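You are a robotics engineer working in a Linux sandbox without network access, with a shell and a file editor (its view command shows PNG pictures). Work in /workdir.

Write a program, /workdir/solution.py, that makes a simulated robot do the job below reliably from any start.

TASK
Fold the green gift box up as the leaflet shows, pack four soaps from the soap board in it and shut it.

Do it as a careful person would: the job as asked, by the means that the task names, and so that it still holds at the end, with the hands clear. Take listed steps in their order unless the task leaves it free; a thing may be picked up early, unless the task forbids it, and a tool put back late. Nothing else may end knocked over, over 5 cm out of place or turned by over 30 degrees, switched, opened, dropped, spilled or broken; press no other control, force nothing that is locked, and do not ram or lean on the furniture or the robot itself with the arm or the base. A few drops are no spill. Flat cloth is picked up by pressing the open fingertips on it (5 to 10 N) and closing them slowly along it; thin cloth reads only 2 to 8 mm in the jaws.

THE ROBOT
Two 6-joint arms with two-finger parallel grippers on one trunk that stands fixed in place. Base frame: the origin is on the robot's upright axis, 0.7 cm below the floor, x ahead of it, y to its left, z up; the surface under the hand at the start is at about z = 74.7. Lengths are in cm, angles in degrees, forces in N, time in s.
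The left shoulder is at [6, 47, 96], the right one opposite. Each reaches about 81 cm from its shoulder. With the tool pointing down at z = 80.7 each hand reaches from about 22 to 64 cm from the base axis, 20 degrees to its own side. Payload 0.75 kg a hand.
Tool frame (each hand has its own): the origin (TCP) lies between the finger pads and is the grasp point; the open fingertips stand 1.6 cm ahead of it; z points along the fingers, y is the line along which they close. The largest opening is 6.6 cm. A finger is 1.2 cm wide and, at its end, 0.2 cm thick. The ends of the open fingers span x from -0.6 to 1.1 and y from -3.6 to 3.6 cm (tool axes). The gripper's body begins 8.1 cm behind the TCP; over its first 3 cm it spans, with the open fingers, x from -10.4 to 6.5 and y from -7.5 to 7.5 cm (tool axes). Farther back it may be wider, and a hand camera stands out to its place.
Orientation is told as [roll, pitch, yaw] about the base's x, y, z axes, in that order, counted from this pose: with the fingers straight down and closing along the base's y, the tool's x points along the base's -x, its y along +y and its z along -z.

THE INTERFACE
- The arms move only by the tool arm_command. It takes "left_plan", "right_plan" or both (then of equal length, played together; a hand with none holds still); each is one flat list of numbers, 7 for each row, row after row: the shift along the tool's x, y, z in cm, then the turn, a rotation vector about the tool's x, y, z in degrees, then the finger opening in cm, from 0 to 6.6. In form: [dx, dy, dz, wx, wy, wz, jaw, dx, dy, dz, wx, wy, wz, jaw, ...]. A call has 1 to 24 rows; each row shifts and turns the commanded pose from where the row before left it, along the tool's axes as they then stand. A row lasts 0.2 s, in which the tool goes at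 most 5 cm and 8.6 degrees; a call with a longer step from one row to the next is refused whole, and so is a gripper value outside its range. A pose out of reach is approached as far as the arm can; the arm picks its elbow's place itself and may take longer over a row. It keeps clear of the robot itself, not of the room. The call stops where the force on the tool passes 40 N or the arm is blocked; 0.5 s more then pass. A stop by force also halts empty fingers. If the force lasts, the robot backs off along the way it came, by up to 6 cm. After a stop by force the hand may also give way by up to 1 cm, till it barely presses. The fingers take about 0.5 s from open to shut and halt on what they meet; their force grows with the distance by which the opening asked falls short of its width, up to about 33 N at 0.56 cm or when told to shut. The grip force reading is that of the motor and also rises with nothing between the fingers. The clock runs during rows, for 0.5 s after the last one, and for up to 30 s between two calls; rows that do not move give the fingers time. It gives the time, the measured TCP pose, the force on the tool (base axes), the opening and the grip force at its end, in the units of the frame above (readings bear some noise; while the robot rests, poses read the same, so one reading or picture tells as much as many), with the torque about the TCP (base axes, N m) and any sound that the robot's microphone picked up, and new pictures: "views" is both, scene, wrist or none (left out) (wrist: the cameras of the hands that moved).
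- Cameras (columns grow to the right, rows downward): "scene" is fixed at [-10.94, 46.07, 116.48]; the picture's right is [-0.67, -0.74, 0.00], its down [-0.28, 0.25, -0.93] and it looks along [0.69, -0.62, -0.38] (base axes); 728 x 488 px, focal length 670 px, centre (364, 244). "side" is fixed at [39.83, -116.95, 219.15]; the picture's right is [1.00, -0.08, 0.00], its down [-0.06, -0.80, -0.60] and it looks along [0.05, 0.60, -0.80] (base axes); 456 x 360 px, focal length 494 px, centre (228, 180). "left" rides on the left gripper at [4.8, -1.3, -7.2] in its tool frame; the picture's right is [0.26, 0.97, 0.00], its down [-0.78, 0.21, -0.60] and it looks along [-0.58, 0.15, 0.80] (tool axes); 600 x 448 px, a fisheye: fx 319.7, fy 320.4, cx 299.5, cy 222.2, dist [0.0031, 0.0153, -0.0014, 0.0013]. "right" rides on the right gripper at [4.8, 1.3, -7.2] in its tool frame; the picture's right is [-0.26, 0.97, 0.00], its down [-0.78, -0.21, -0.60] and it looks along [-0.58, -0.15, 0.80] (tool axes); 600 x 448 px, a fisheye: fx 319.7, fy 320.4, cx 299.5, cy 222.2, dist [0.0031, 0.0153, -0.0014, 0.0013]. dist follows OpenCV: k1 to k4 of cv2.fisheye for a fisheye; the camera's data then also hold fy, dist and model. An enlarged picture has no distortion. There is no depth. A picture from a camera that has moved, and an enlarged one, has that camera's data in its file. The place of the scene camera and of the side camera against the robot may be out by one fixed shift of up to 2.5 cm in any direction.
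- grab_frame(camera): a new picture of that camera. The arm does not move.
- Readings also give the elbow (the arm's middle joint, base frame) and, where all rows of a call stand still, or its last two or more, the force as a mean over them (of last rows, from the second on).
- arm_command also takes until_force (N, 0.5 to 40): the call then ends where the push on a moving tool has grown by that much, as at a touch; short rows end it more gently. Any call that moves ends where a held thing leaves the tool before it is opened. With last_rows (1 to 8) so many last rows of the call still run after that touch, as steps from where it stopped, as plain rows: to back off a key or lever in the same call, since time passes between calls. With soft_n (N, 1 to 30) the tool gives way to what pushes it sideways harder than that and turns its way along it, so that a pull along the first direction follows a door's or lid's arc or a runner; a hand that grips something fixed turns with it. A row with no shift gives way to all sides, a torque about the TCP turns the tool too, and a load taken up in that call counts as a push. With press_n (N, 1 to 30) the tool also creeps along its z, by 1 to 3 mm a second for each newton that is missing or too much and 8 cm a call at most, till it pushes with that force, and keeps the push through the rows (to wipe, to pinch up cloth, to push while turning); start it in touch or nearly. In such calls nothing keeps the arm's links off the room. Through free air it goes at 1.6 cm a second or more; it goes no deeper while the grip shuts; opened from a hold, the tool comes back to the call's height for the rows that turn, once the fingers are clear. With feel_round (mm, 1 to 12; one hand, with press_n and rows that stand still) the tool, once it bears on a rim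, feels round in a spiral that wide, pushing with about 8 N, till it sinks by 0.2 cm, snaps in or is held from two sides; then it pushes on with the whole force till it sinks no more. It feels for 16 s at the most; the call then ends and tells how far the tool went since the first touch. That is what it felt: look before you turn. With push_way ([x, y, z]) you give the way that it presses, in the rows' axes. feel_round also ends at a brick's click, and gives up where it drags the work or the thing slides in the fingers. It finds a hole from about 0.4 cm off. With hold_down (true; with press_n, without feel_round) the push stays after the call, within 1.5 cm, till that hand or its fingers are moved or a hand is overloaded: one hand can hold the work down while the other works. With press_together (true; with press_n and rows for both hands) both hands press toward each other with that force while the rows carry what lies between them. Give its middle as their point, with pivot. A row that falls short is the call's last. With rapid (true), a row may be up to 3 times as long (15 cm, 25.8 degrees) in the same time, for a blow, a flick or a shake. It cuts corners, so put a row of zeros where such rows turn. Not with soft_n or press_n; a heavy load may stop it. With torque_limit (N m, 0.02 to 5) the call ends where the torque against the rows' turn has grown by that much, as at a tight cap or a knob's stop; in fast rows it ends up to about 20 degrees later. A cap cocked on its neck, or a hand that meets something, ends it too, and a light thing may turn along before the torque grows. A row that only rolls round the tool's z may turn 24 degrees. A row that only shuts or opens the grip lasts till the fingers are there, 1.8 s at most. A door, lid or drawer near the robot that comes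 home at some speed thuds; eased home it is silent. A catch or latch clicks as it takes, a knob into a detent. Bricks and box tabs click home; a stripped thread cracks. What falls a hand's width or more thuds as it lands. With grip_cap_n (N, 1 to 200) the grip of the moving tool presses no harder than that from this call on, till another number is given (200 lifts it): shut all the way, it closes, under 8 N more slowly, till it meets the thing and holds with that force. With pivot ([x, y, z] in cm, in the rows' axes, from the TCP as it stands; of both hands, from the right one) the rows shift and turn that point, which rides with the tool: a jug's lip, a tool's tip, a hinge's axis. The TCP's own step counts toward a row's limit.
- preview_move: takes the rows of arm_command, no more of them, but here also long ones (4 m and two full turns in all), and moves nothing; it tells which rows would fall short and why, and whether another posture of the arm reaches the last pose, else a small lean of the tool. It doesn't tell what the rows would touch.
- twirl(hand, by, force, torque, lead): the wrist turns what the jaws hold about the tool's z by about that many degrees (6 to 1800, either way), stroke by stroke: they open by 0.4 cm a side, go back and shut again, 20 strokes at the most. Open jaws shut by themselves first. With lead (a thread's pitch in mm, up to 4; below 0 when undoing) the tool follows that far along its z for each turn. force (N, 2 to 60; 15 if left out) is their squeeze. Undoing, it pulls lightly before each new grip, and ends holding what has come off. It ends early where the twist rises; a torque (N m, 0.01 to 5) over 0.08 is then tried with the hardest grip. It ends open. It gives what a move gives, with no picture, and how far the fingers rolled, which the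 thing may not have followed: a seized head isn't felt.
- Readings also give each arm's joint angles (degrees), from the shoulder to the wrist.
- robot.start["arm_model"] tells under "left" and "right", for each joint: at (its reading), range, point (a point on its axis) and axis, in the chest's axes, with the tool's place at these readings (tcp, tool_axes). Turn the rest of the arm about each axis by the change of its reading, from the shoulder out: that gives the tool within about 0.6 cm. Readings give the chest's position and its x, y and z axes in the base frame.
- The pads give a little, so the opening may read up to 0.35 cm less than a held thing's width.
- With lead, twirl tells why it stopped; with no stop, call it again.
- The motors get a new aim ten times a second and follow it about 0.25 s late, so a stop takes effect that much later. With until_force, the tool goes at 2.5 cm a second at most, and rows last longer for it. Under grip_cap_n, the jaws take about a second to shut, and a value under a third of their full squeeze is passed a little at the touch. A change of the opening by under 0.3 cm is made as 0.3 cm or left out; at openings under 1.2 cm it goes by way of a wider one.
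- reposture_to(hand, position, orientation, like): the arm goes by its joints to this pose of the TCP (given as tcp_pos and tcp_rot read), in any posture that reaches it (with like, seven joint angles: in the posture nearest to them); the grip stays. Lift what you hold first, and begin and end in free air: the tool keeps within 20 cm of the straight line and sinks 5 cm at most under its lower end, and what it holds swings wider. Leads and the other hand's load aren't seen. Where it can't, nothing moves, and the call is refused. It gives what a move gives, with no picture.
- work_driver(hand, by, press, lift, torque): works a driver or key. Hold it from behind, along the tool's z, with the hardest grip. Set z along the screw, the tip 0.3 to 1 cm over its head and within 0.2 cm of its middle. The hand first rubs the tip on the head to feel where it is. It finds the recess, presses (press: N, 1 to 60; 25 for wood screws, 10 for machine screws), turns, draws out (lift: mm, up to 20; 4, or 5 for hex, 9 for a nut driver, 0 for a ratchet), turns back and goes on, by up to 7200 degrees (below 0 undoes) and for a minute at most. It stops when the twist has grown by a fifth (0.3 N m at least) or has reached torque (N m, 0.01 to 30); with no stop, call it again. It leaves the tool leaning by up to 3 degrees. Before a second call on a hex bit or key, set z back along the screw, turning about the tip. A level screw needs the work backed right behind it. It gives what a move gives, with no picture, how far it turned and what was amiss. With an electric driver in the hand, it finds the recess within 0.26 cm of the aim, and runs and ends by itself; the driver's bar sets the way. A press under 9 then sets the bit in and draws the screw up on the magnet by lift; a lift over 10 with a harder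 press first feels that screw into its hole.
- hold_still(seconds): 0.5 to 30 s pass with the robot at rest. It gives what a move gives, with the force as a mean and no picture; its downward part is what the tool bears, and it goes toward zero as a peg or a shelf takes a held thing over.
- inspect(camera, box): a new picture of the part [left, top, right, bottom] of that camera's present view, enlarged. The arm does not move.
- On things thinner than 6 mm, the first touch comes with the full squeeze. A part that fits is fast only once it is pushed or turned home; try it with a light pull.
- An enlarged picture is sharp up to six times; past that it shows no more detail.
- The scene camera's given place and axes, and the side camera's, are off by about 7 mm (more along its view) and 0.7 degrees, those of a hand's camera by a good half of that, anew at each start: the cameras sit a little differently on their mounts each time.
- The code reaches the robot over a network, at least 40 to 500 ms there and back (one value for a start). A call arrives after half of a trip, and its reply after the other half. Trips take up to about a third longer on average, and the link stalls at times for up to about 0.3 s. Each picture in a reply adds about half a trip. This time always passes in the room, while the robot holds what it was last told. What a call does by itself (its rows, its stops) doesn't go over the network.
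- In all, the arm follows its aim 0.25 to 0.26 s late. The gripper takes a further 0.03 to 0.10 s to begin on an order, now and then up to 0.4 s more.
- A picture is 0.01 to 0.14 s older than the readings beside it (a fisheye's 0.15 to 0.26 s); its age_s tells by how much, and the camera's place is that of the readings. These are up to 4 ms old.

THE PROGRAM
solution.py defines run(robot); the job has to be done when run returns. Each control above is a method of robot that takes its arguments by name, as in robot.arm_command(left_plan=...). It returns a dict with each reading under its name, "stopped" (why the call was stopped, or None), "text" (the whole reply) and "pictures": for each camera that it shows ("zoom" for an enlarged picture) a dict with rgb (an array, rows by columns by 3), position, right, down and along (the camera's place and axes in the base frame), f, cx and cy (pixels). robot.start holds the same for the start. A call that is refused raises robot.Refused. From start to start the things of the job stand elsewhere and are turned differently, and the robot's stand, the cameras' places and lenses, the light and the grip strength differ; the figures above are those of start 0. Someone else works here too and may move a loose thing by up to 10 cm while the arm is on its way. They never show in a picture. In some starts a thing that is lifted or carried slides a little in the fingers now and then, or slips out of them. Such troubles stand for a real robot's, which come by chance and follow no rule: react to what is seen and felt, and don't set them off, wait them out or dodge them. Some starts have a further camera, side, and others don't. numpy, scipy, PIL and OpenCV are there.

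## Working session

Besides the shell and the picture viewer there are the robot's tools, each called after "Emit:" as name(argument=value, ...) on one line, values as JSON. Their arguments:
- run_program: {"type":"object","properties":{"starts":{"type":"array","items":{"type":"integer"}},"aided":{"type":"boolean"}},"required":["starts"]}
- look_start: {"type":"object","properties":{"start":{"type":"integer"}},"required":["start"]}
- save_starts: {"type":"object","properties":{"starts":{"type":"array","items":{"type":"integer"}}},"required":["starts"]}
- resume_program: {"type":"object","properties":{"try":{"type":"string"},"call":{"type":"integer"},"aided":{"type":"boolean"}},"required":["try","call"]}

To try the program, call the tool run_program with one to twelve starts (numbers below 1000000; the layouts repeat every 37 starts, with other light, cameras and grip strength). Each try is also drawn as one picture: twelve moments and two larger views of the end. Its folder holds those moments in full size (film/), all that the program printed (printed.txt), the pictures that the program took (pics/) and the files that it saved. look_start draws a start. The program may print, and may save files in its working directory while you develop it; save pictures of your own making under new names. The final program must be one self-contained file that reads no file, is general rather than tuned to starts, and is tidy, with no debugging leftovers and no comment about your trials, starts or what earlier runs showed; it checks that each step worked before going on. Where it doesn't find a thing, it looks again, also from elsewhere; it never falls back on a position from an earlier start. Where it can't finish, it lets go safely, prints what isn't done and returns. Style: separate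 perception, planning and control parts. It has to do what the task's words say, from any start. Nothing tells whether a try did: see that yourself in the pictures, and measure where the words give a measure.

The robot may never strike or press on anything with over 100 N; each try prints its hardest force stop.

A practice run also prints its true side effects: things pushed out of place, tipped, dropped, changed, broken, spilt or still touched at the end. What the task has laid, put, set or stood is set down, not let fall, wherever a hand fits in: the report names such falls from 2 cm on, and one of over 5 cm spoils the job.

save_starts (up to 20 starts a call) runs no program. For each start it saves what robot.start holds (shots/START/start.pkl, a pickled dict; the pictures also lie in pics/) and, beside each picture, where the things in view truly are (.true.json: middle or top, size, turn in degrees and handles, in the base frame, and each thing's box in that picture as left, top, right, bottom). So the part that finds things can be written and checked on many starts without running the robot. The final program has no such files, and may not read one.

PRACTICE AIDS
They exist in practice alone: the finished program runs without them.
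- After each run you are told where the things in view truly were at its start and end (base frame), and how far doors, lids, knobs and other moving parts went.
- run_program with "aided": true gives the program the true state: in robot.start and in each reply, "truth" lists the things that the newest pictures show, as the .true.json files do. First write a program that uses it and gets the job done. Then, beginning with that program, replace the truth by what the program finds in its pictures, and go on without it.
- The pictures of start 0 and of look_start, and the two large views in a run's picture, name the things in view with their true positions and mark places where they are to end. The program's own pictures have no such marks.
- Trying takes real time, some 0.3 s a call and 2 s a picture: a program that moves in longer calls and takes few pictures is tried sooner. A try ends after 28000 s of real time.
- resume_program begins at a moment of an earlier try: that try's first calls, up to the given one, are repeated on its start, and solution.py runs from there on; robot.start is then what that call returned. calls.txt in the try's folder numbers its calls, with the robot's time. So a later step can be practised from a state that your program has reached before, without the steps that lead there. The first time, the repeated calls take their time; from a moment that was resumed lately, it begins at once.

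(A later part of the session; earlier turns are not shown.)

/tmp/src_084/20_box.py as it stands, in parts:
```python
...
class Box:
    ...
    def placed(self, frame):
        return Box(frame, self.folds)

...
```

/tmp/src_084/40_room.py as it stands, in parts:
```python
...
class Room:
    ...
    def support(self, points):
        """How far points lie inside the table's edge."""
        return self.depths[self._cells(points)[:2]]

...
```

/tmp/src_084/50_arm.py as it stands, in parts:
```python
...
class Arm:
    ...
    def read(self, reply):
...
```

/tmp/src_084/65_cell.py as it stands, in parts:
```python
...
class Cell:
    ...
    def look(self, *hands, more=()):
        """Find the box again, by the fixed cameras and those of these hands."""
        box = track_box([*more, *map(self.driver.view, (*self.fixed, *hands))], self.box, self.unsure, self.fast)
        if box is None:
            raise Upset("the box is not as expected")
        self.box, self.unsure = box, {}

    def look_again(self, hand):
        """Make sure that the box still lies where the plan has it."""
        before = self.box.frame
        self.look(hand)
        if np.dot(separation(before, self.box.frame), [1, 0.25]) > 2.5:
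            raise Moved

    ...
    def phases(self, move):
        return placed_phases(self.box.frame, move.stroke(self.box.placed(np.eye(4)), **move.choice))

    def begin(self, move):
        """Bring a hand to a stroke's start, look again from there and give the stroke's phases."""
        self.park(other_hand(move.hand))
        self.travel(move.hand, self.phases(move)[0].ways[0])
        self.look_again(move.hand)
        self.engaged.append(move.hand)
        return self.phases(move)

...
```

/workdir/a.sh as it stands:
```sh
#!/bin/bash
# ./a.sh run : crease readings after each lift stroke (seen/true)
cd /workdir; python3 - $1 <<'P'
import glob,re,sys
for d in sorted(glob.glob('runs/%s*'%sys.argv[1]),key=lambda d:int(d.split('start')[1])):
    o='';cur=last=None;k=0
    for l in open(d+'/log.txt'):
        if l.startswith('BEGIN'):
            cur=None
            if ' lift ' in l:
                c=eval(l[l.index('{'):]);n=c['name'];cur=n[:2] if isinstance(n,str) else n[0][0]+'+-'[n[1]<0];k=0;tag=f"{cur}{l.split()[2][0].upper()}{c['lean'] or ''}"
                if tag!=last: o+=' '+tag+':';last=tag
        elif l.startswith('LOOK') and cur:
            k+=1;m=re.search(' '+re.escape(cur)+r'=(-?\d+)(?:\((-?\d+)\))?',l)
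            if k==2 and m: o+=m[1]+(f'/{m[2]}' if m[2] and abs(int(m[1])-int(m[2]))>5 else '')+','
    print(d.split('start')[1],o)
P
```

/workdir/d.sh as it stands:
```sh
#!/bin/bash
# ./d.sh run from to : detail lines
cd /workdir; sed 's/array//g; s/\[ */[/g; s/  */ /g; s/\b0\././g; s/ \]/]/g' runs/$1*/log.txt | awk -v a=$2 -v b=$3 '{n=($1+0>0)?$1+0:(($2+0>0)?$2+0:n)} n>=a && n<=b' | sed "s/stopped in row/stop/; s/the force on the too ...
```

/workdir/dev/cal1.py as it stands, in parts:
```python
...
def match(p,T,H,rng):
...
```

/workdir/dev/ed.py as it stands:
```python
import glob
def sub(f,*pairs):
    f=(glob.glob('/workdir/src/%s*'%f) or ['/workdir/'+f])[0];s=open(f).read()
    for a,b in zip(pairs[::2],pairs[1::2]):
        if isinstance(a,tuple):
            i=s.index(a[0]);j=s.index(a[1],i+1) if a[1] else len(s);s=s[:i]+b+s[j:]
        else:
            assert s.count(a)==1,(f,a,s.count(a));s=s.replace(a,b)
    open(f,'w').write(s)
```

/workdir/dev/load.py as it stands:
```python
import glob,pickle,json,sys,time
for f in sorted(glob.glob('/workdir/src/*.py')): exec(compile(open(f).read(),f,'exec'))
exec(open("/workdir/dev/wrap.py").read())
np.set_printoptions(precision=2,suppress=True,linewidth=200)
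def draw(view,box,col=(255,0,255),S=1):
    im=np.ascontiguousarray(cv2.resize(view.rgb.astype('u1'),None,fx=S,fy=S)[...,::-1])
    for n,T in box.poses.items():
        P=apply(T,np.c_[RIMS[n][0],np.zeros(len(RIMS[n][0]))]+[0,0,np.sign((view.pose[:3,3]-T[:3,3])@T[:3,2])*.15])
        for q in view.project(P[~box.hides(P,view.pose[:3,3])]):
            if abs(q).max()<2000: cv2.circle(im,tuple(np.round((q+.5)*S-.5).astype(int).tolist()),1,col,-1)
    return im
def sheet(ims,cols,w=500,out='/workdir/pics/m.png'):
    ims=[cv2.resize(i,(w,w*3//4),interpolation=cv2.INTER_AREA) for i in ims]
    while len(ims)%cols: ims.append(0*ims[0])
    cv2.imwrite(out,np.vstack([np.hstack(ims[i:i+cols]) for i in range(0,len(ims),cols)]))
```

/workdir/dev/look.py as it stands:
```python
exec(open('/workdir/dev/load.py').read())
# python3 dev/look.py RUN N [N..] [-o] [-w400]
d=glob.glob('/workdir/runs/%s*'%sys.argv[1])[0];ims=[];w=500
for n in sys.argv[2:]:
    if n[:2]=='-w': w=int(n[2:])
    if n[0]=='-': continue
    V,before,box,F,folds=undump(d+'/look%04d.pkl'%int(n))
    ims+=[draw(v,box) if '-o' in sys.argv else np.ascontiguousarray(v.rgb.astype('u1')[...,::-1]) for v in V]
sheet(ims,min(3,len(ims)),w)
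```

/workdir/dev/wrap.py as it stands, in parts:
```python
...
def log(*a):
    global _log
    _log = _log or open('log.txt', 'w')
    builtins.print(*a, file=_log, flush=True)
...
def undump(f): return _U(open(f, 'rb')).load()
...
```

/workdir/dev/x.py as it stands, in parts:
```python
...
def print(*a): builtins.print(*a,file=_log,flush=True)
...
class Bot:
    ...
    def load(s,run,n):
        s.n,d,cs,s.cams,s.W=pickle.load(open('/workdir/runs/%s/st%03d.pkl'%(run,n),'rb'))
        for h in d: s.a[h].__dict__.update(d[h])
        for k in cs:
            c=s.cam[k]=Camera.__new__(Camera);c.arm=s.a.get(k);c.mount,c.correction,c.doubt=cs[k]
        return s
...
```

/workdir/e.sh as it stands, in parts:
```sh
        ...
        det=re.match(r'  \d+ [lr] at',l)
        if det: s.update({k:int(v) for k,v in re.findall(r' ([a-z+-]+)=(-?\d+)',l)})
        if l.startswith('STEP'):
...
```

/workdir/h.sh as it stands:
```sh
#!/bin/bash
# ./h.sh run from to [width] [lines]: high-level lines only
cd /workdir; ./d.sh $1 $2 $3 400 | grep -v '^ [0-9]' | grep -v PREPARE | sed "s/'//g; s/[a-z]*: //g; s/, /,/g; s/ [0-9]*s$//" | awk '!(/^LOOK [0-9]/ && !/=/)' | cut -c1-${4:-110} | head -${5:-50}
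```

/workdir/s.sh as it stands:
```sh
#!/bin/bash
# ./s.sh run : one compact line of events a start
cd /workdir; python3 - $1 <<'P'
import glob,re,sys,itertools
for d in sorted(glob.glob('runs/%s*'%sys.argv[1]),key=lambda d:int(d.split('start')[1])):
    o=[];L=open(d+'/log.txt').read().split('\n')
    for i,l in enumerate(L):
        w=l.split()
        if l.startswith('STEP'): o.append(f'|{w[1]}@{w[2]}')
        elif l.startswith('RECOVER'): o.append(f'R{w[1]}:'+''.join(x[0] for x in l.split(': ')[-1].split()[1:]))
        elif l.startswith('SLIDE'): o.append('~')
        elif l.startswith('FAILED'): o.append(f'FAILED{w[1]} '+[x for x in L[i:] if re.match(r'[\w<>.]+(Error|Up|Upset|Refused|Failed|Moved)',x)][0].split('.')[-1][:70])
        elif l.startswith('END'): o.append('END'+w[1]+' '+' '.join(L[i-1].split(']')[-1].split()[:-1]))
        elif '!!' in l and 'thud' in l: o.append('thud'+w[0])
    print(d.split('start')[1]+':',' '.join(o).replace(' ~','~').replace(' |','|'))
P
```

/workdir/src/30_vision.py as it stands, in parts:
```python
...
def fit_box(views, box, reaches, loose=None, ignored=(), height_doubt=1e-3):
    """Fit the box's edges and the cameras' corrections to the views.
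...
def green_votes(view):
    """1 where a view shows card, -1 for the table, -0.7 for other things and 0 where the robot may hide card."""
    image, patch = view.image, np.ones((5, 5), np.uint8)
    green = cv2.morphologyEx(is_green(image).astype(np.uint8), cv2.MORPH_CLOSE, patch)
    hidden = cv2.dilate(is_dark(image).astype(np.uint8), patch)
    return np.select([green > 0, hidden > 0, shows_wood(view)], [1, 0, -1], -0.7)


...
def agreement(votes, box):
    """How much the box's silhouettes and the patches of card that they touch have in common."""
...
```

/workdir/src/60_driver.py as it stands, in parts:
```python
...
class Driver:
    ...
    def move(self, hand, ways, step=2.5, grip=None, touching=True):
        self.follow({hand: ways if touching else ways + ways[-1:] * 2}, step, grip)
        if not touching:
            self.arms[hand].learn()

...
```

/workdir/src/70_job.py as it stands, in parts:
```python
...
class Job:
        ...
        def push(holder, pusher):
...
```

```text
truly, at the start (base frame, cm): green gift box middle [54.0, -32.4, 74.6], turned 166.0 degrees; soap middle [52.7, 4.6, 76.2], turned -151.0 degrees; green gift box inside top [53.9, -32.5, 74.7], turned 166.0 degrees; soap middle [45.7, 18.1, 76.2], turned -150.0 degrees; soap middle [49.9, 11.7, 76.2], turned -155.0 degrees; soap middle [56.9, -1.8, 76.2], turned -154.0 degrees; soap board middle [51.3, 8.1, 74.8], turned -152.0 degrees; green gift box right side middle [41.9, -29.3, 74.6], turned to 0.0 degrees (shut 90.0, open 0.0); green gift box right back ear middle [39.3, -39.8, 74.6], turned to 0.0 degrees (shut 90.0, open 0.0); green gift box right front ear middle [44.6, -18.9, 74.6], turned to -0.0 degrees (shut 90.0, open 0.0); green gift box back wall middle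 [51.3, -43.0, 74.6], turned to -0.0 degrees (shut 90.0, open 0.0); green gift box right lid wing middle [37.7, -50.6, 74.6], turned to 0.0 degrees (shut 90.0, open 0.0); green gift box front wall middle [56.7, -21.8, 74.6], turned to -0.0 degrees (shut 90.0, open 0.0); green gift box wall top middle [57.4, -18.8, 74.6], turned to -0.0 degrees (shut 90.0, open 0.0); green gift box lid middle [48.7, -53.0, 74.6], turned to 0.0 degrees (shut 90.0, open 0.0); green gift box inner wall middle [58.2, -15.8, 74.6], turned to -0.0 degrees (shut 90.0, open 0.0)
truly, at the end (base frame, cm): green gift box middle [40.6, -14.1, 74.6], turned -167.0 degrees; green gift box inside top [40.6, -14.3, 74.7], turned -167.0 degrees; green gift box right back ear middle [35.7, -23.2, 77.3], turned to 89.5 degrees (shut 90.0, open 0.0); green gift box back wall middle [42.4, -22.1, 77.3], turned to 87.8 degrees (shut 90.0, open 0.0); green gift box right lid wing middle [31.7, -16.5, 77.7], turned to 91.0 degrees (shut 90.0, open 0.0); green gift box right side middle [31.1, -16.2, 77.3], turned to 89.7 degrees (shut 90.0, open 0.0); green gift box lid middle [40.7, -14.8, 79.9], turned to 93.8 degrees (shut 90.0, open 0.0)
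truly, parts that move: green gift box right side turns from 90 (shut) to 0 (open) degrees: 0 at the start, 0 to 151.6 on the way, 89.7 at the end; green gift box right back ear turns from 90 (shut) to 0 (open) degrees: 0 at the start, -40.4 to 150.6 on the way, 89.5 at the end; green gift box right front ear turns from 90 (shut) to 0 (open) degrees: -0 at the start, -40 to 143.8 on the way, 89.6 at the end; green gift box back wall turns from 90 (shut) to 0 (open) degrees: -0 at the start, -2 to 90.5 on the way, 87.8 at the end; green gift box right lid wing turns from 90 (shut) to 0 (open) degrees: 0 at the start, 0 to 155.1 on the way, 91 at the end; green gift box front wall turns from 90 (shut) to 0 (open) degrees: -0 at the start, -0.3 to 90.5 on the way, 89.5 at the end; green gift box wall top turns from 90 (shut) to 0 (open) degrees: -0 at the start, -0.1 to 89.5 on the way, 88.3 at the end; green gift box lid turns from 90 (shut) to 0 (open) degrees: 0 at the start, -0.8 to 93.8 on the way, 93.8 at the end

start 36: the program ran to its end; ended at 2555 s after 1094 calls; force stops 0; side effects: none; picture: runs/087_start36/film.png
truly, at the start (base frame, cm): green gift box middle [40.9, -20.7, 74.2], turned 151.0 degrees; soap middle [32.9, 15.1, 75.9], turned 65.0 degrees; green gift box inside top [40.8, -20.8, 74.4], turned 151.0 degrees; soap middle [54.1, 6.8, 75.9], turned 69.0 degrees; soap middle [46.8, 9.1, 75.9], turned 64.0 degrees; soap middle [40.2, 12.8, 75.9], turned 68.0 degrees; green gift box right side middle [30.0, -14.7, 74.2], turned to 0.0 degrees (shut 90.0, open 0.0); green gift box back wall middle [35.7, -30.3, 74.2], turned to -0.0 degrees (shut 90.0, open 0.0); green gift box right back ear middle [24.9, -24.2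, 74.2], turned to 0.0 degrees (shut 90.0, open 0.0); green gift box front wall middle [46.1, -11.1, 74.2], turned to -0.0 degrees (shut 90.0, open 0.0); green gift box right front ear middle [35.2, -5.3, 74.2], turned to -0.0 degrees (shut 90.0, open 0.0); green gift box wall top middle [47.6, -8.4, 74.2], turned to -0.0 degrees (shut 90.0, open 0.0); green gift box left side middle [51.8, -26.6, 74.2], turned to -0.0 degrees (shut 90.0, open 0.0); green gift box inner wall middle [49.1, -5.7, 74.2], turned to 0.0 degrees (shut 90.0, open 0.0); green gift box left back ear middle [46.7, -36.1, 74.2], turned to 0.0 degrees (shut 90.0, open 0.0); green gift box left front ear middle [57.0, -17.2, 74.2], turned to -0.0 degrees (shut 90.0, open 0.0)
truly, at the end (base frame, cm): green gift box middle [33.5, -15.8, 74.2], turned -174.0 degrees; green gift box inside top [33.5, -16.0, 74.4], turned -174.0 degrees; green gift box right back ear middle [27.7, -24.3, 77.0], turned to 89.5 degrees (shut 90.0, open 0.0); green gift box back wall middle [34.4, -24.0, 77.0], turned to 87.8 degrees (shut 90.0, open 0.0); green gift box lid middle [33.6, -16.5, 79.5], turned to 93.9 degrees (shut 90.0, open 0.0); green gift box right lid wing middle [24.7, -17.2, 77.4], turned to 97.2 degrees (shut 90.0, open 0.0); green gift box right side middle [23.9, -16.9, 77.0], turned to 89.7 degrees (shut 90.0, open 0.0); green gift box left side middle [43.1, -14.7, 77.0], turned to 89.7 degrees (shut 90.0, open 0.0)
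truly, parts that move: green gift box right side turns from 90 (shut) to 0 (open) degrees: 0 at the start, 0 to 148.5 on the way, 89.7 at the end; green gift box back wall turns from 90 (shut) to 0 (open) degrees: -0 at the start, -2.1 to 90.5 on the way, 87.8 at the end; green gift box right back ear turns from 90 (shut) to 0 (open) degrees: 0 at the start, -29.1 to 148 on the way, 89.5 at the end; green gift box front wall turns from 90 (shut) to 0 (open) degrees: -0 at the start, -1.3 to 90.5 on the way, 89.6 at the end; green gift box right front ear turns from 90 (shut) to 0 (open) degrees: -0 at the start, -28.6 to 143.6 on the way, 89.6 at the end; green gift box wall top turns from 90 (shut) to 0 (open) degrees: -0 at the start, -0.1 to 82.4 on the way, 79.5 at the end; green gift box left side turns from 90 (shut) to 0 (open) degrees: -0 at the start, -0 to 143.2 on the way, 89.7 at the end; green gift box inner wall turns from 90 (shut) to 0 (open) degrees: 0 at the start, 0 to 126.2 on the way, 99.6 at the end
```

```bash
cd /workdir; ./s.sh 087 | sed 's/@[0-9]*//g'
```

```text
15: |0|1~~~~|2~~|3~~~~~|4|5~|6~|7~|8~|9~|10~|11~~~|12~|13~~~|14 END1359 ba=87(88) li=90(93) fl=65(87) w-=90(97) w+=90(97)
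25: |0|1|2 FAILED166 GiveUp: the hands have no room
27: |0|1|2~|3~|4|5|6~|7|8~|9|10|11~|12~|13~|14 R1001:binae R1038:binae R1074:binae R1111:binae R1145:binae FAILED1170 Failed: it did not work
28: |0|1~|2~|3~|4~|5|6~~~~|7~~|8|9|10~~|11~|12|13~|14~ END1582 ba=89(88) li=89(94) fl=75(86) w-=90(97) w+=90(98)
29: |0|1|2~|3~|4~~|5|6|7|8~|9|10|11~|12~|13~|14 R1185:aws END1274 ba=87(88) li=93(94) fl=65(86) w-=90(97) w+=90(97)
30: |0|1~~|2~ R232:aws~|3~|4~|5|6|7|8~|9|10|11~|12~|13~|14 END1262 ba=87(88) li=88(93) fl=88(87)
31: |0|1~|2~|3~|4~|5|6~|7|8~|9|10|11~|12~|13~|14 END1130 ba=87(88) li=88(93) fl=79(87) w-=90(97) w+=90(99)
32: |0|1~|2~|3~|4~|5|6~|7|8~~ R502:aws|9|10~|11~|12~~|13~ R1082:shso|14 END1306 ba=87(88) li=91(94) fl=71(85) w-=90(98) w+=90(96)
33: |0|1|2~|3~|4|5|6~|7~|8~~|9|10~|11~|12~|13~ R916:shso|14~ END1167 ba=87(88) li=87(93) fl=71(86) w-=90(98) w+=90(98)
34: |0|1|2~|3~|4~|5|6|7~|8~|9|10|11~|12~|13~ R876:sinhaisb R1084:shso|14 END1274 ba=87(88) li=92(94) fl=69(86) w-=90(97)
35: |0|1~|2~|3~|4~|5|6|7|8|9|10|11~|12~|13~|14 END1047 ba=88(88) li=89(94) fl=75(86) w+=90(97)
36: |0|1|2~|3~|4~|5|6|7|8|9|10~|11~|12~|13~|14 END1094 ba=89(88) li=83(94) fl=79(86) w-=90(97)
```

```bash
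cd /workdir && ./h.sh 087_start27 975 1002 150 20; ./d.sh 087_start27 996 1001 150;  echo; ./d.sh 087_start29 1178 1186 150; python3 dev/look.py 087_start27 1001 -o -w450
```

```text
SOAPS 978 [3.4 2.5 .1 -.3][-.1 . -.] [4. -3.7 -.2 -.3][.1 -.1 -.3] [-4.1 2.5 . .7][.1 . -.1] [-3.7 -3.3 . .9][.1 -.1 -.1]
BEGIN 978 left press_ridge {0,1,50,16}
BEGIN 985 right push_lid {0}
LOOK 997 [35.7 -16. -2.] [-.2 . -.2] ba=48(36) li=27(29)
BEGIN 997 right cup_lid {1}
LOOK FAILED
LOOK 1001 [35.7 -16. -2.] [-.2 . -.2] ba=48(36)
RECOVER 1001 <run_path>.Uthe box is not as expected
LOOK 997 [35.7 -16. -2.] [-.2 . -.2] ba=48(36) li=27(29) 7s
BEGIN 997 right cup_lid {'flip': 1}
 998 r at [.1 -21.1 10.] e [.1 . .1] F [2 -1 4] gap 5.4 /5.4 .0 
LOOK FAILED
LOOK 1001 [35.7 -16. -2.] [-.2 . -.2] ba=48(36) 1s
RECOVER 1001 <run_path>.Upset: the box is not as expected

LOOK 1179 [35.5 -15.6 -14.4] [.3 1.1 -1.1] ba=45(37) li=28(29) 6s
BEGIN 1179 right cup_lid {'flip': 1}
 1180 r at [.2 -21.3 9.7] e [.2 . -.] F [1 -1 3] gap 5.45 /5.4 .2 ba=47
LOOK 1183 [35.4 -15.4 -13.9] [.3 1.3 -.5] 0s
 1184 r at [.2 -17.4 5.6] e [.2 . -.] F [-5 -2 4] gap 5.45 /5.4 .1 e+-=87
1185 !! ['stop 18 (right hand):  at 46 N 
 1185 r at [.7 -6.8 7.5] e [. . .] F [0 0 1] gap 5.45 /5.3 .4 to=81 ba=90 e--=94 li=43 e+-=94 B=[35.9 -16.1 -10.9]
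RECOVER 1185 <run_path>.Upset: the arm was stopped
 1186 r at [.6 -7. 9.3] e [-.1 -.2 -.2] F [-2 -1 -4] gap 6.44 /6.6 .0 ba=85 e--=89 li=41 e+-=89 B=[35.9 -16.1 -11.1]
```

View /workdir/pics/m.png

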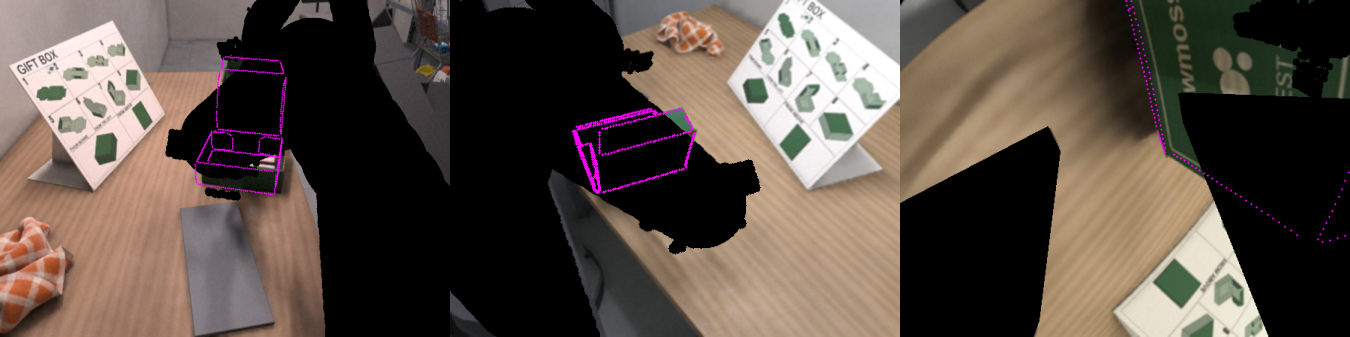

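```bash
cd /workdir && cat > /tmp/q.py <<'E'
import glob,re,numpy as np
def arr(s): return np.array(s.split(),float)
for d in sorted(glob.glob('runs/08[17]_*')):
    L=open(d+'/log.txt').read().split('STEP 14')
    if len(L)<2: continue
    o=[];on=False;t0=None
    for l in L[1].split('\n'):
        if 'BEGIN' in l and 'press_ridge' in l: on=True
        m=re.match(r'LOOK \d+ \[(.*?)\] \[(.*?)\]',l)
        if m and on:
            e=arr(m[2]);t=arr(m[1])-e;t0=t if t0 is None else t0
            o.append('%4.1f/%4.1f'%(e[1],(t-t0)[1]))
            if len(o)==6: break
    print(d[5:8],d[-2:],'  '.join(o))
E
python3 /tmp/q.py; grep -c "LOOK FAILED" runs/08[17]_*/log.txt runs/077*/log.txt | grep -v ":0"
```

```text
081 11 -0.0/ 0.0  -0.1/ 0.1  -0.0/ 0.2   0.1/ 0.1  -0.0/ 0.2  -0.0/ 0.2
081 14 -0.2/ 0.0  -0.4/ 0.0  -0.5/ 0.0  -0.6/ 0.0  -0.2/ 0.1  -0.1/ 0.1
081 17 -0.2/ 0.0  -0.2/ 0.0  -0.3/ 0.2  -0.3/ 0.2  -0.2/ 0.2  -0.2/-0.2
081 19  0.0/ 0.0  -0.0/ 0.0   0.0/ 0.2   0.1/ 0.1   0.1/ 0.1   0.2/ 0.2
081 22 -0.2/ 0.0  -0.2/ 0.1  -0.6/ 0.1  -0.7/ 0.1  -0.1/ 0.1  -0.3/ 0.2
081 23 -0.1/ 0.0  -0.2/ 0.1  -0.3/ 0.1  -0.3/ 0.1  -0.0/ 0.1   0.0/ 0.3
081 24 -0.0/ 0.0   1.2/ 0.0   0.2/ 0.2   0.1/ 0.3   0.1/ 0.4   0.2/ 0.3
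087 15  0.0/ 0.0   0.2/ 0.0   0.1/ 0.1   0.2/ 0.0   0.1/ 0.5   0.0/ 0.6
087 27 -0.0/ 0.0  -0.4/ 0.1   0.0/ 0.1   0.0/ 0.1   0.2/ 0.4   0.1/ 0.4
087 28 -0.1/ 0.0  -0.1/ 0.0  -0.2/ 0.1  -0.2/ 0.0  -0.1/ 0.1  -0.1/ 0.2
087 29  0.1/ 0.0  -0.1/ 0.0   1.1/ 0.0   1.3/ 0.0   0.1/ 1.0  -0.1/ 1.0
087 30 -0.1/ 0.0  -0.1/ 0.0   0.1/ 0.0   0.0/ 0.0   0.1/ 0.1  -0.0/ 0.1
087 31  0.1/ 0.0   0.1/ 0.0  -0.0/ 0.0  -0.0/ 0.1   0.1/ 0.1   0.1/ 0.2
087 32 -0.1/ 0.0  -0.1/ 0.0  -0.2/ 0.1  -0.5/ 0.0  -0.1/ 0.3  -0.1/ 0.2
087 33 -0.1/ 0.0  -0.3/ 0.1  -0.3/ 0.1  -0.3/ 0.0  -0.2/ 0.1  -0.2/ 0.2
087 34  0.1/ 0.0   0.3/ 0.1   0.2/ 0.2   0.3/ 0.1   0.1/ 0.3   0.1/ 0.5
087 35  0.1/ 0.0   0.1/ 0.0  -0.1/-0.0  -0.1/-0.0  -0.1/ 0.1  -0.2/ 0.2
087 36 -0.1/ 0.0  -0.2/ 0.1  -0.4/ 0.0  -0.5/ 0.1   0.1/ 0.2   0.1/ 0.1
runs/081_start20/log.txt:5
runs/087_start27/log.txt:5
runs/077_start2/log.txt:5
runs/077_start8/log.txt:5
```

```bash
cd /workdir && cat > dev/support.py <<'E'
exec(open('/workdir/dev/load.py').read())
# python3 dev/support.py GLOB : looks with weak support or agreement
for d in sorted(glob.glob('/workdir/runs/'+sys.argv[1])):
    last='';o=[]
    for l in open(d+'/log.txt'):
        if l.startswith('BEGIN'): last=l.split()[2][0]+'.'+l.split()[3]
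        m=re.match(r'LOOK (\d+)',l)
        if m:
            V,(b,un),box,F,folds=undump(d+'/look%04d.pkl'%int(m[1]))
            a=agreement({v:green_votes(v) for v in V},box); s=fit_box(V,box,(3,))[1]
            if s<55 or a<.94: o.append(f'{m[1]}:{last}:{s}/{a:.2f}')
            last+='+'
    print(d[-7:],*o,flush=True)
E
(timeout 560 python3 dev/support.py '087_start[12]*' > /tmp/o1 & timeout 560 python3 dev/support.py '087_start3*' > /tmp/o2; wait); cat /tmp/o1 /tmp/o2
```

```text
start15
start25
start27 729:l.pin:54/0.99 752:l.pin:47/0.99 768:r.push_lid+:41/0.98 997:r.push_lid+:29/0.96 1001:r.cup_lid:13/0.95 1038:r.cup_lid:2/0.93 1074:r.cup_lid:11/0.94 1111:r.cup_lid:21/0.92 1145:r.cup_lid:8/0.93
start28 1258:r.push_lid:161/0.92
start29 1183:r.cup_lid:116/0.91
start30 1209:r.cup_lid:44/1.00
start31 1074:r.push_lid+:49/0.98 1078:r.cup_lid:45/1.00 1102:l.pin:70/0.93
start32 947:r.drag_wall:227/0.94 1250:r.cup_lid:32/0.96
start33
start34 948:r.drag_wall+++++:41/0.97
start35
start36
```

```bash
cd /workdir && cat > /tmp/e.py <<'E'
import sys; sys.path.insert(0,'dev')
from ed import sub
sub('65','''    def look_around(self):''','''    def look_pinned(self, hand):
        """Read the creases of a box that the other hand holds in its place; the arms may hide most of it."""
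        frame = self.box.frame
        with suppress(Upset):
            self.look(hand)
        self.box, self.unsure = self.box.placed(frame), {}

    def look_around(self):''',
'''    def begin(self, move):
        """Bring a hand to a stroke's start, look again from there and give the stroke's phases."""''',
'''    def begin(self, move, pinned=False):
        """Bring a hand to a stroke's start, look again from there unless the box is pinned, and give the stroke's phases."""''',
'''        self.look_again(move.hand)
        self.engaged''','''        if not pinned:
            self.look_again(move.hand)
        self.engaged''')
sub('70','self.cell.begin(pusher)','self.cell.begin(pusher, pinned=True)','cell.begin(push)','cell.begin(push, pinned=True)',
'cell.look(push.hand)','cell.look_pinned(push.hand)','cell.begin(cup)','cell.begin(cup, pinned=True)')
E
python3 /tmp/e.py; cat dev/map2.py | head -20; tail -8 dev/plan1.py; grep -v '^$' src/47_planner.py | sed -n 126,155p; python3 - <<'E'
import cv2,glob
f=sorted(glob.glob('/workdir/runs/087_start25/pics/*'))
print([x.split('/')[-1] for x in f if 'side' in x or 'scene' in x][:4])
im=cv2.imread('/workdir/runs/087_start25/film.png');h=im.shape[0];print(im.shape)
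cv2.imwrite('/workdir/pics/m.png',im[int(h*.58):])
E
```

```text
exec(open('/workdir/dev/load.py').read())
# top view: rectified picture with obstacle and table outlines
ims=[];S=4
for n in sys.argv[1:]:
    c,F,truth=undump(sorted(glob.glob(f'runs/*_start{n}/cell.pkl'))[-1]);c.chart(c.views);R=c.room
    x,y=np.meshgrid(np.arange(90,10,-1/S),np.arange(45,-85,-1/S),indexing='ij');P=np.stack([x,y,0*x+R.table],-1)
    C=np.array([v.colours(v.project(P)) for v in c.views]);C[is_dark(C)]=np.nan
    import warnings;warnings.simplefilter('ignore');im=np.ascontiguousarray(np.nan_to_num(np.nanmedian(C,0)).clip(0,255).astype('u1')[...,::-1])
    for m,col in ((R.support(P)>0,(255,255,0)),(R.clearance(P)<0,(0,255,255)),(R.clearance(P+5*EZ)<0,(0,0,255)),(R.clearance(P+14*EZ)<0,(255,0,255))):
        cv2.drawContours(im,cv2.findContours(m.astype('u1'),cv2.RETR_LIST,cv2.CHAIN_APPROX_NONE)[0],-1,col,1)
    cv2.putText(im,n,(5,20),0,.7,(255,255,255),2);ims.append(im)
while len(ims)%2: ims.append(0*im)
cv2.imwrite('pics/m.png',np.vstack([np.hstack(ims[i:i+2]) for i in range(0,len(ims),2)]))
        if o or v<1 or '-v' in sys.argv: print('  ',name,'%.1f'%v,*o,'%.0fs'%(time.time()-t0),*([(x.hand[0],[y for k,y in x.choice.items() if k not in('states','name','top','force')]) for x in m] if '-v' in sys.argv else []),flush=True)
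        if name=='slots':
            S=sort_soaps(find_soaps(c.views,c.room,c.box),b,set())[1];t0=time.time()
            for k,(s,sl) in enumerate(zip(S,SLOTS)): print('    soap',xyy(s.frame).round(),*[(x.hand[0],xyy(x.place)[[0,1,3]].round().astype(int).tolist(),x.choice['lean']) for x in P.carries(s,sl,b,S[k+1:],[x.frame for x in S[:k]])],'%.0fs'%(time.time()-t0))
        b=b.folded(after)
if __name__=='__main__':
    for n in sys.argv[1:]:
        if n[0]!='-': c,F,truth=undump(sorted(glob.glob(f'runs/*_start{n}/cell.pkl'))[-1]);print(n,end='');c.chart(c.views);sim(c)
        path = [best[2]]
        while path[-1] != here:
            around = np.clip(np.argwhere(lengths > 0) - 1 + path[-1], 0, np.subtract(toll.shape, 1))
            costs = effort[tuple(around.T)] + lengths[lengths > 0] + 99 * (around == path[-1]).all(1)
            path.append(tuple(around[costs.argmin()]))
        return best[1], [frames[cell] for cell in path[::-1]]
    def leg(self, box, path, drags):
        """The longest straight start of a path along which one of the drags can take the box: its moves and frames."""
        least, drags = np.clip(self.slide_room(box, np.array(path[1:])).min(), 0.4, 1), list(drags)
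        for end in path[:0:-1]:
            frames = np.array([blend(path[0], end, t) for t in np.linspace(0, 1, 13)])
            if end is not path[1] and (self.slide_room(box, frames) < np.minimum(least, self.leeway(box, frames))).any():
                continue
            for plan, most_turn in drags:
                if separation(path[0], end)[1] < most_turn:
                    value, moves = self.choose([plan], frames)
                    if value > 0.3:
                        return moves, frames
        return None, None
    def grasps(self, hand, soap, frames, things, margins=0.0, from_first=False, **more):
        """How well each grasp would go on a soap lying at each of the frames, and the grasps."""
        part = Part(hand, grasp, soap, None, False, flip=FLIPS, lean=[0, -12, 12, -24, 24, -36, 36, -48, 48], **more)
        values = part.rate(self.room, self.kins[hand], np.array(frames))
        if from_first:
            values = np.minimum(values, values[0])
        for i, k in np.argwhere(values > 0):
            near = hand_distance(frames[i] @ part.holds[k].pose, soap.size[1], things) - np.resize(margins, len(frames))[i]
            values[i, k] *= np.interp(near, [-0.7, 0, 1.5], [0, 0.7, 1])
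        return values, part.choices
    def relay_spots(self, box, soaps, vacated):
['000_scene.json', '000_scene.png', '000_side.json', '000_side.png']
(1000, 1280, 3)
```

View /workdir/pics/m.png

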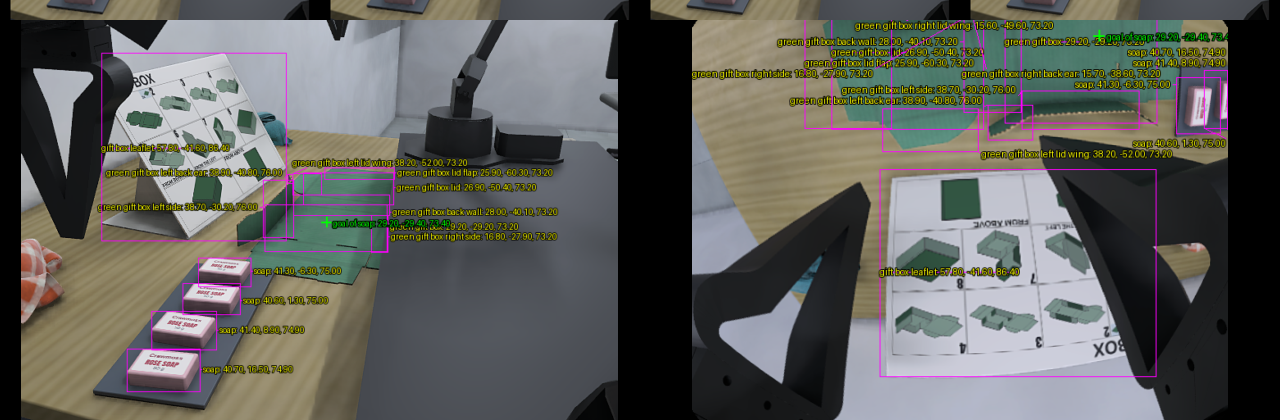

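```bash
cd /workdir && (timeout 300 python3 dev/map2.py 25 32 & timeout 400 python3 dev/plan1.py 25 | cut -c1-150; wait)
```

```text
25 start [ 31. -30.  -3.]
   side-1>17 -2.5 best0.0 1s
   side-1>37 -2.5 best0.0 1s
   side-1>82 -1.8 best0.0 1s
   ear1,1 0.6 best0.6 3s
   ear-1,1 -0.0 best0.0 3s
   ear1,-1 0.6 best0.6 3s
   ear-1,-1 -0.5 best0.0 3s
   front -0.1 best0.0 2s
   wing1>18 -0.6 best0.0 1s
   wing1>39 1.7 rall[ 31 -50  -3] 0s
   wing1>88 1.8 rall[ 31 -52   7] 1s
   wing-1>18 1.2 rall[ 31 -68  22] 1s
   wing-1>95 1.3 rall[ 31 -66  17] 1s
   raise -0.1 best0.0 2s
   back -15.8 best0.0 1s
   slots -33.8 best0.0 3s
    soap [42. -7. 74. -1.] ('r', [36, -68, 17], 0) 4s
    soap [41.  1. 74.  1.] ('r', [28, -70, -163], -12) 7s
    soap [42.  8. 74. -3.] ('l', [28, 0, -180], 0) ('r', [34, -62, 17], 0) 10s
    soap [41. 16. 74.  2.] ('l', [28, 0, 0], 0) ('r', [26, -65, 17], 12) 13s
   lid -24.6 best0.0 1s
```

View /workdir/pics/m.png

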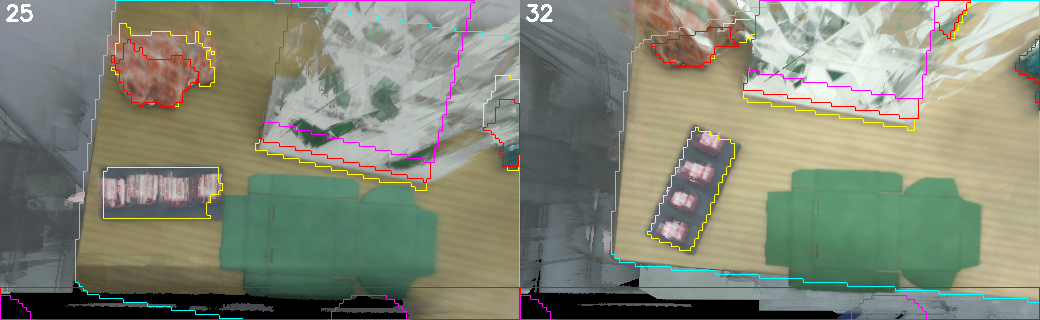

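```bash
cd /workdir && grep -h "!!" runs/087_start31/log.txt | cut -c1-100 | head -8; F='s/ B=[^]]*]//; s/ e[-+][-+]=[-0-9()]*//g'; echo; ./d.sh 087_start32 490 503 150 | sed "$F"; echo; ./d.sh 087_start30 228 232 150 | sed "$F"; echo; ./d.sh 087_start34 872 876 150 | sed "$F"; grep -c "BEGIN.*lift" runs/087_start28/log.txt; grep "^STEP" runs/087_start28/log.txt | awk '{printf "%s@%s ",$2,$3}'
```

```text
262   !! ['stopped (right hand): the force on the tool passed its limit at 40 N (the readings are fr
572   !! ['heard: click, click']
593   !! ['stopped in row 1 (right hand): the held thing left the tool; the commanded pose is now th
672   !! ['stopped in row 1 (right hand): the held thing left the tool; the commanded pose is now th

 490 r at [-4. -3.9 9.6] e [-.1 .1 .3] F [6 3 -2] gap .0 /.0 15.7 
LOOK 493 [34.8 -24.3 2.4] [. . .] 0s
 494 r at [-3.9 -3.7 2.] e [.1 .3 .3] F [1 1 3] gap .0 /.0 15.8 
 495 r at [-4. -3.9 .2] e [-. .1 -.] F [4 4 14] gap .0 /.0 15.8 
 496 r at [-4. -3.9 .2] e [-. .1 -.] F [4 4 23] gap .0 /.0 15.7 
BEGIN 496 left roll_front {'u': -6.5, 'flip': 1, 'ease': 15}
 497 l at [-6.7 21.2 7.8] e [-.2 -.2 -.2] F [-2 7 2] gap .0 /.0 26.0 
LOOK 500 [34.8 -24.3 2.4] [. -. .2] 0s
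 501 l at [-6.3 20.5 .9] e [.2 .2 -.1] F [-3 7 3] gap .0 /.0 26.1
502 !! ['stop 5 (right hand):  at 40 N 
 502 l at [-5.8 18. 2.2] e [. . .] F [2 -4 -2] gap .0 /4.6 25.4 fr=1 in=30 to=2
 502 r at [-4.2 -4.5 .2] e [. . .] F [0 -1 11] gap .0 /.0 .0 
RECOVER 502 <run_path>.Upset: the arm was stopped
 503 l at [-6. 18.6 2.4] e [-.2 .6 -1.2] F [4 -9 -5] gap 1.53 /1.5 .1 fr=2 in=28

LOOK 228 [43.3 -20.5 12.3] [. -.1 -.3] 0s
 229 r at [-12.3 . 1.] e [.1 . .2] F [1 0 3] gap 6.61 /6.6 .0 
 230 r at [-12.5 -. .] e [-.1 -. .1] F [3 0 18] gap 6.61 /6.6 .2 
 231 r at [-12.5 -.1 .] e [-.4 -.1 .1] F [-1 1 15] gap 5.78 /5.2 11.4
232 !! ['stop 7 (right hand):  at 40 N 
 232 r at [-12.1 -.1 1.7] e [. . .] F [6 2 5] gap 5.17 /4.8 .1 s-=11
RECOVER 232 <run_path>.Upset: the arm was stopped

 872 r at [-8. 18.7 8.6] e [-.1 .1 -.3] F [-6 -9 0] gap 6.18 /6.0 .1 
SOAP 873 right [-.3 -.1 . -.] [-.1 . -.]
 874 r at [-7.6 18.4 2.5] e [. -.3 -.5] F [2 3 2] gap 6.18 /6.0 .0 
 875 r at [-7.6 18.5 .2] e [. -.2 -.2] F [1 1 2] gap 6.18 /6.0 .1 
 876 r at [-7.6 18.5 .1] e [-. -.2 -.3] F [-2 -1 1] gap .0 /.0 9.2 
RECOVER 876 <run_path>.Upset: the soap is not held as it should be
47
0@0 1@77 2@226 3@496 4@534 5@573 6@598 7@669 8@741 9@900 10@1051 11@1143 12@1219 13@1268 14@1495 
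```

```bash
cd /workdir && python3 - <<'E'
import sys; sys.path.insert(0,'dev')
from ed import sub
sub('45','[17, 45, 108], [9.0, 7.7, 8.2]','[8, 45, 108], [10.2, 7.7, 8.2]')
E
cat a.sh | tail -n +2 | head -5; ./a.sh 087 | cut -c1-420
```

```text
# ./a.sh run : crease readings after each lift stroke (seen/true)
cd /workdir; python3 - $1 <<'P'
import glob,re,sys
for d in sorted(glob.glob('runs/%s*'%sys.argv[1]),key=lambda d:int(d.split('start')[1])):
    o='';cur=last=None;k=0
15  s+R-12:5,19,31,40,78, s+R:88, s-R12:17,29,37,73,88, inR:15,23,29, flR:20,37,60, w+R:19,35,87,99, w-R-25:20,35, w-R:72, w-R-12:98,
25  s+R:4,20,31,42, s+R-12:78, s+R:91,
27  s+R:7,22, s+R-12:32,45,78,87, s-R:19,31,45,78, s-R-12:90, inR:16,26, flR:3,19,33,52, w+R-12:20,35,70,96, w-R:22,39,88,98,
28  s+R:0,5,18,27,33,45,71,83,86, s-R:0,0,0,-0,0,-0,0,-0,0,0,0,0,18,28,45,71,83, inR:14,24,29, flR:-1,-1,-1,-1,-1,-1,-0,13,31,55, w+R:17,34,77,98, w-R12:17, w-R:33,88,98,
29  s+R:2,18,29,39,72,85, s-R:1,0,1,0,1,0,0,1,2,4,20,31,41,73, inR:15,24, flR:0,7,28,50, w+R-12:8,11,26,38,71,97, w-R:4,21,37,72,96,
30  s+R-12:6,17,28, s+R25:35, s+R-12:73, s+R:85, s-R:0,11,26,36,72,76,82, s-R-12:87, inR:14,22,28, flR:-0,5,21,35,54, w+R-12:14,28,70,96, w-R:-1,4,23,42,89,
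31  s+R:7,22,33,41, s+R-12:78,88, s-R:18,32,42,79,84, inR:0,10,16,21,26, flR:21,38,56, w+R-12:14,29,83,100, w-R:11,30,77,97,
32  s+R-12:3,19,30,40,73,87, s-R:19,32,47,80,80, s-R-12:83, inR12:7,17,26, flR:2,16,35,58, w+R25:1,1,2,3,3,4,7,8,12,26, w+R-12:39,69,96, w-R:12,31,73,98,
33  s+R:16,28,37,78,88, s-R:7,23,33,44,78, s-R-12:89, inR:14,23,27, flR-12:24, flR:42,56, w+R-12:22,36,86, w+R:98, w-R:20,37,89,98,
34  s+R:7,20,32,38,74,89, s-R:14,30,40,79,93, inR:13,23,30, flR:2,15,29,49, w+R-12:12,28,43,83,95, w-R:17,36,86,98,
35  s+R:14,28,38,78,88, s-R:11,27,38,76,89, inR:14,24,29, flR:11,30,50, w+R12:20,37,87,98, w-R:-1,7,27,45,91,
36  s+R:14,27,37,74,85, s-R:1,0,0,5,21,32,44,74,89, inR:16,24, flR:21,38,60, w+R12:13,29,71,96, w-R:1,21,40,88,97,
```

```bash
cd /workdir && cat > l.sh <<'E'
#!/bin/bash
# ./l.sh run : strokes on flat panels: press (z e, F), gap after squeeze, angle, after tilt
cd /workdir; python3 - "$@" <<'P'
import glob,re,sys
for d in sorted(glob.glob('runs/%s'%sys.argv[1]),key=lambda d:int(d.split('start')[1])):
    ang={};cnt={}
    for blk in open(d+'/log.txt').read().split('BEGIN ')[1:]:
        L=blk.split('\n')
        if ' lift ' not in L[0]: continue
        c=eval(L[0][L[0].index('{'):]);n=c['name'];k=n[:2] if isinstance(n,str) else n[0][0]+'+-'[n[1]<0]
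        a0=a=ang.get(k,0);o=[]
        for l in L[1:]:
            m=re.match(r' +(\d+) \w at \[(.*?)\] e \[(.*?)\] F \[(.*?)\] gap (\S+) /(\S+) (\S+)(.*)',l)
            if m:
                x=re.search(' '+re.escape(k)+r'=(-?\d+)',m[8]);a=int(x[1]) if x else a
                o.append((m[3].split(),m[4].split(),m[5],m[6],m[7],a))
        ang[k]=a;cnt[k]=cnt.get(k,0)+1
        if a0<5 and len(o)>5 and (len(sys.argv)<3 or re.search(sys.argv[2],k)):
            i=int(k[0] in 'if');f=lambda r:f'e{r[0][i]},{r[0][2]} F{r[1][i]},{r[1][2]}'
            print(d[-2:],k,c['flip'],c['lean'],'|',f(o[2]),'|',f(o[3]),o[3][2],o[3][4],'a',o[3][5],'|',f(o[4]),o[4][2],o[4][4],'a',o[4][5],'->',a)
P
E
chmod +x l.sh; ./l.sh 087_start28 's|fl' | awk 'NR%2==0'; ./l.sh 087_start29 's-' | awk 'NR%2==0';  ./l.sh 087_start32 'w' | awk 'NR%2==0'; ./l.sh 087_start33
```

```text
28 s+ -1 0 | e0.,0. F2,20 | e0.,0. F8,20 5.98 11.7 a 0 | e-0.3,-0.3 F6,11 4.6 0.0 a 5 -> 5
28 s- 1 0 | e-0.1,0. F0,17 | e-0.1,0. F-2,17 5.91 11.8 a 0 | e-0.,-0.3 F-3,16 4.67 0.1 a 0 -> 0
28 s- 1 0 | e0.,0. F2,18 | e-0.1,0. F0,17 6.0 12.1 a 0 | e0.,-0.3 F-2,16 4.71 0.2 a 0 -> 0
28 s- 1 0 | e-0.2,0. F0,20 | e-0.1,0. F-1,18 5.84 12.8 a 1 | e-0.1,-0.2 F-4,18 4.83 0.0 a 0 -> 0
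28 s- 1 0 | e-0.1,0. F1,19 | e-0.2,0. F-2,14 5.36 2.9 a 1 | e-0.3,-0.3 F-5,16 4.67 0.2 a 0 -> 0
28 s- 1 0 | e-0.1,-0. F0,18 | e-0.1,0. F-2,18 5.89 12.1 a 1 | e-0.1,-0.3 F-4,17 4.69 0.1 a 0 -> 0
28 s- 1 0 | e-0.1,0. F2,17 | e-0.2,-0. F-1,18 5.89 12.7 a 0 | e-0.1,-0.3 F-4,17 4.76 0.1 a 0 -> 0
28 fl -1 0 | e-0.,-0. F0,4 | e-0.1,-0. F-1,25 6.6 0.1 a 0 | e-0.1,0. F-2,22 5.57 12.4 a 0 -> 0
28 fl -1 0 | e-0.1,0. F-1,19 | e-0.1,0. F-2,20 5.52 10.7 a 0 | e-0.1,-0.2 F-5,20 4.3 0.0 a 0 -> 0
28 fl -1 0 | e-0.1,-0. F1,26 | e-0.1,0. F-2,20 5.57 12.5 a 0 | e-0.2,-0.2 F-6,20 4.28 0.0 a 0 -> 0
28 fl -1 0 | e-0.1,0. F0,21 | e-0.1,0. F-3,21 5.52 10.5 a 0 | e-0.4,-0.2 F-9,16 4.26 0.0 a 0 -> 0
29 s- 1 0 | e0.,-0. F2,18 | e-0.,-0. F0,20 5.95 11.9 a 1 | e-0.1,-0.3 F-3,16 4.81 0.0 a 0 -> 0
29 s- 1 0 | e-0.1,-0. F2,20 | e-0.2,-0. F-2,20 5.62 13.0 a 1 | e-0.4,-0.4 F-6,16 4.8 0.0 a 0 -> 0
29 s- 1 0 | e-0.,-0. F3,17 | e-0.1,-0. F0,17 5.89 12.2 a 1 | e-0.2,-0.3 F-4,14 4.78 0.1 a 1 -> 1
29 s- 1 0 | e-0.,0. F2,20 | e-0.,0. F0,19 5.88 12.1 a 0 | e-0.1,-0.2 F-5,17 4.84 0.1 a 1 -> 1
29 s- 1 0 | e-0.,0. F0,24 | e-0.1,0. F0,19 5.82 12.4 a 3 | e-0.3,-0.3 F-7,19 4.89 0.0 a 3 -> 4
32 w+ 1 25 | e-0.2,-0.2 F-2,17 | e0.,-0.2 F9,18 5.98 11.5 a 0 | e-0.4,-0.4 F5,12 4.47 0.0 a 0 -> 0
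32 w+ 1 25 | e0.1,-0.2 F10,15 | e0.1,-0.2 F10,15 5.64 11.0 a 0 | e-0.4,-0.5 F7,11 4.21 0.1 a 3 -> 3
32 w+ 1 25 | e0.1,-0.1 F9,17 | e0.1,-0.1 F3,18 5.64 11.9 a 4 | e-0.5,-0.5 F6,9 4.11 0.0 a 4 -> 4
32 w- 1 0 | e0.1,0. F5,17 | e-0.3,0. F0,19 5.75 12.3 a 0 | e-0.,-0.2 F-4,16 4.16 0.1 a 13 -> 13
33 s+ -1 0 | e-0.1,0. F3,23 | e-0.,0. F9,21 6.05 12.2 a 0 | e-0.2,-0.3 F2,15 4.65 0.1 a 16 -> 16
33 s- 1 0 | e0.,0.3 F0,4 | e-0.,0.1 F3,18 6.4 0.1 a 0 | e-0.2,0.1 F0,19 5.88 13.0 a 0 -> 7
33 in 1 0 | e0.1,0.1 F1,20 | e0.1,0.1 F10,22 5.56 12.4 a 0 | e-0.2,0. F6,16 5.0 6.3 a 38 -> 14
33 fl -1 -12 | e0.3,0.2 F1,-3 | e0.2,0.2 F0,3 6.61 0.0 a 0 | e0.2,0. F2,13 6.58 0.2 a 0 -> 24
33 w+ -1 -12 | e-0.1,0. F-1,27 | e0.2,0. F3,24 5.77 12.0 a 0 | e-0.2,-0.2 F7,13 4.34 0.0 a 22 -> 22
33 w- 1 0 | e0.,0.1 F0,3 | e-0.,0.1 F4,17 6.61 0.5 a 0 | e-0.1,0.1 F1,16 5.74 12.8 a 0 -> 22
```

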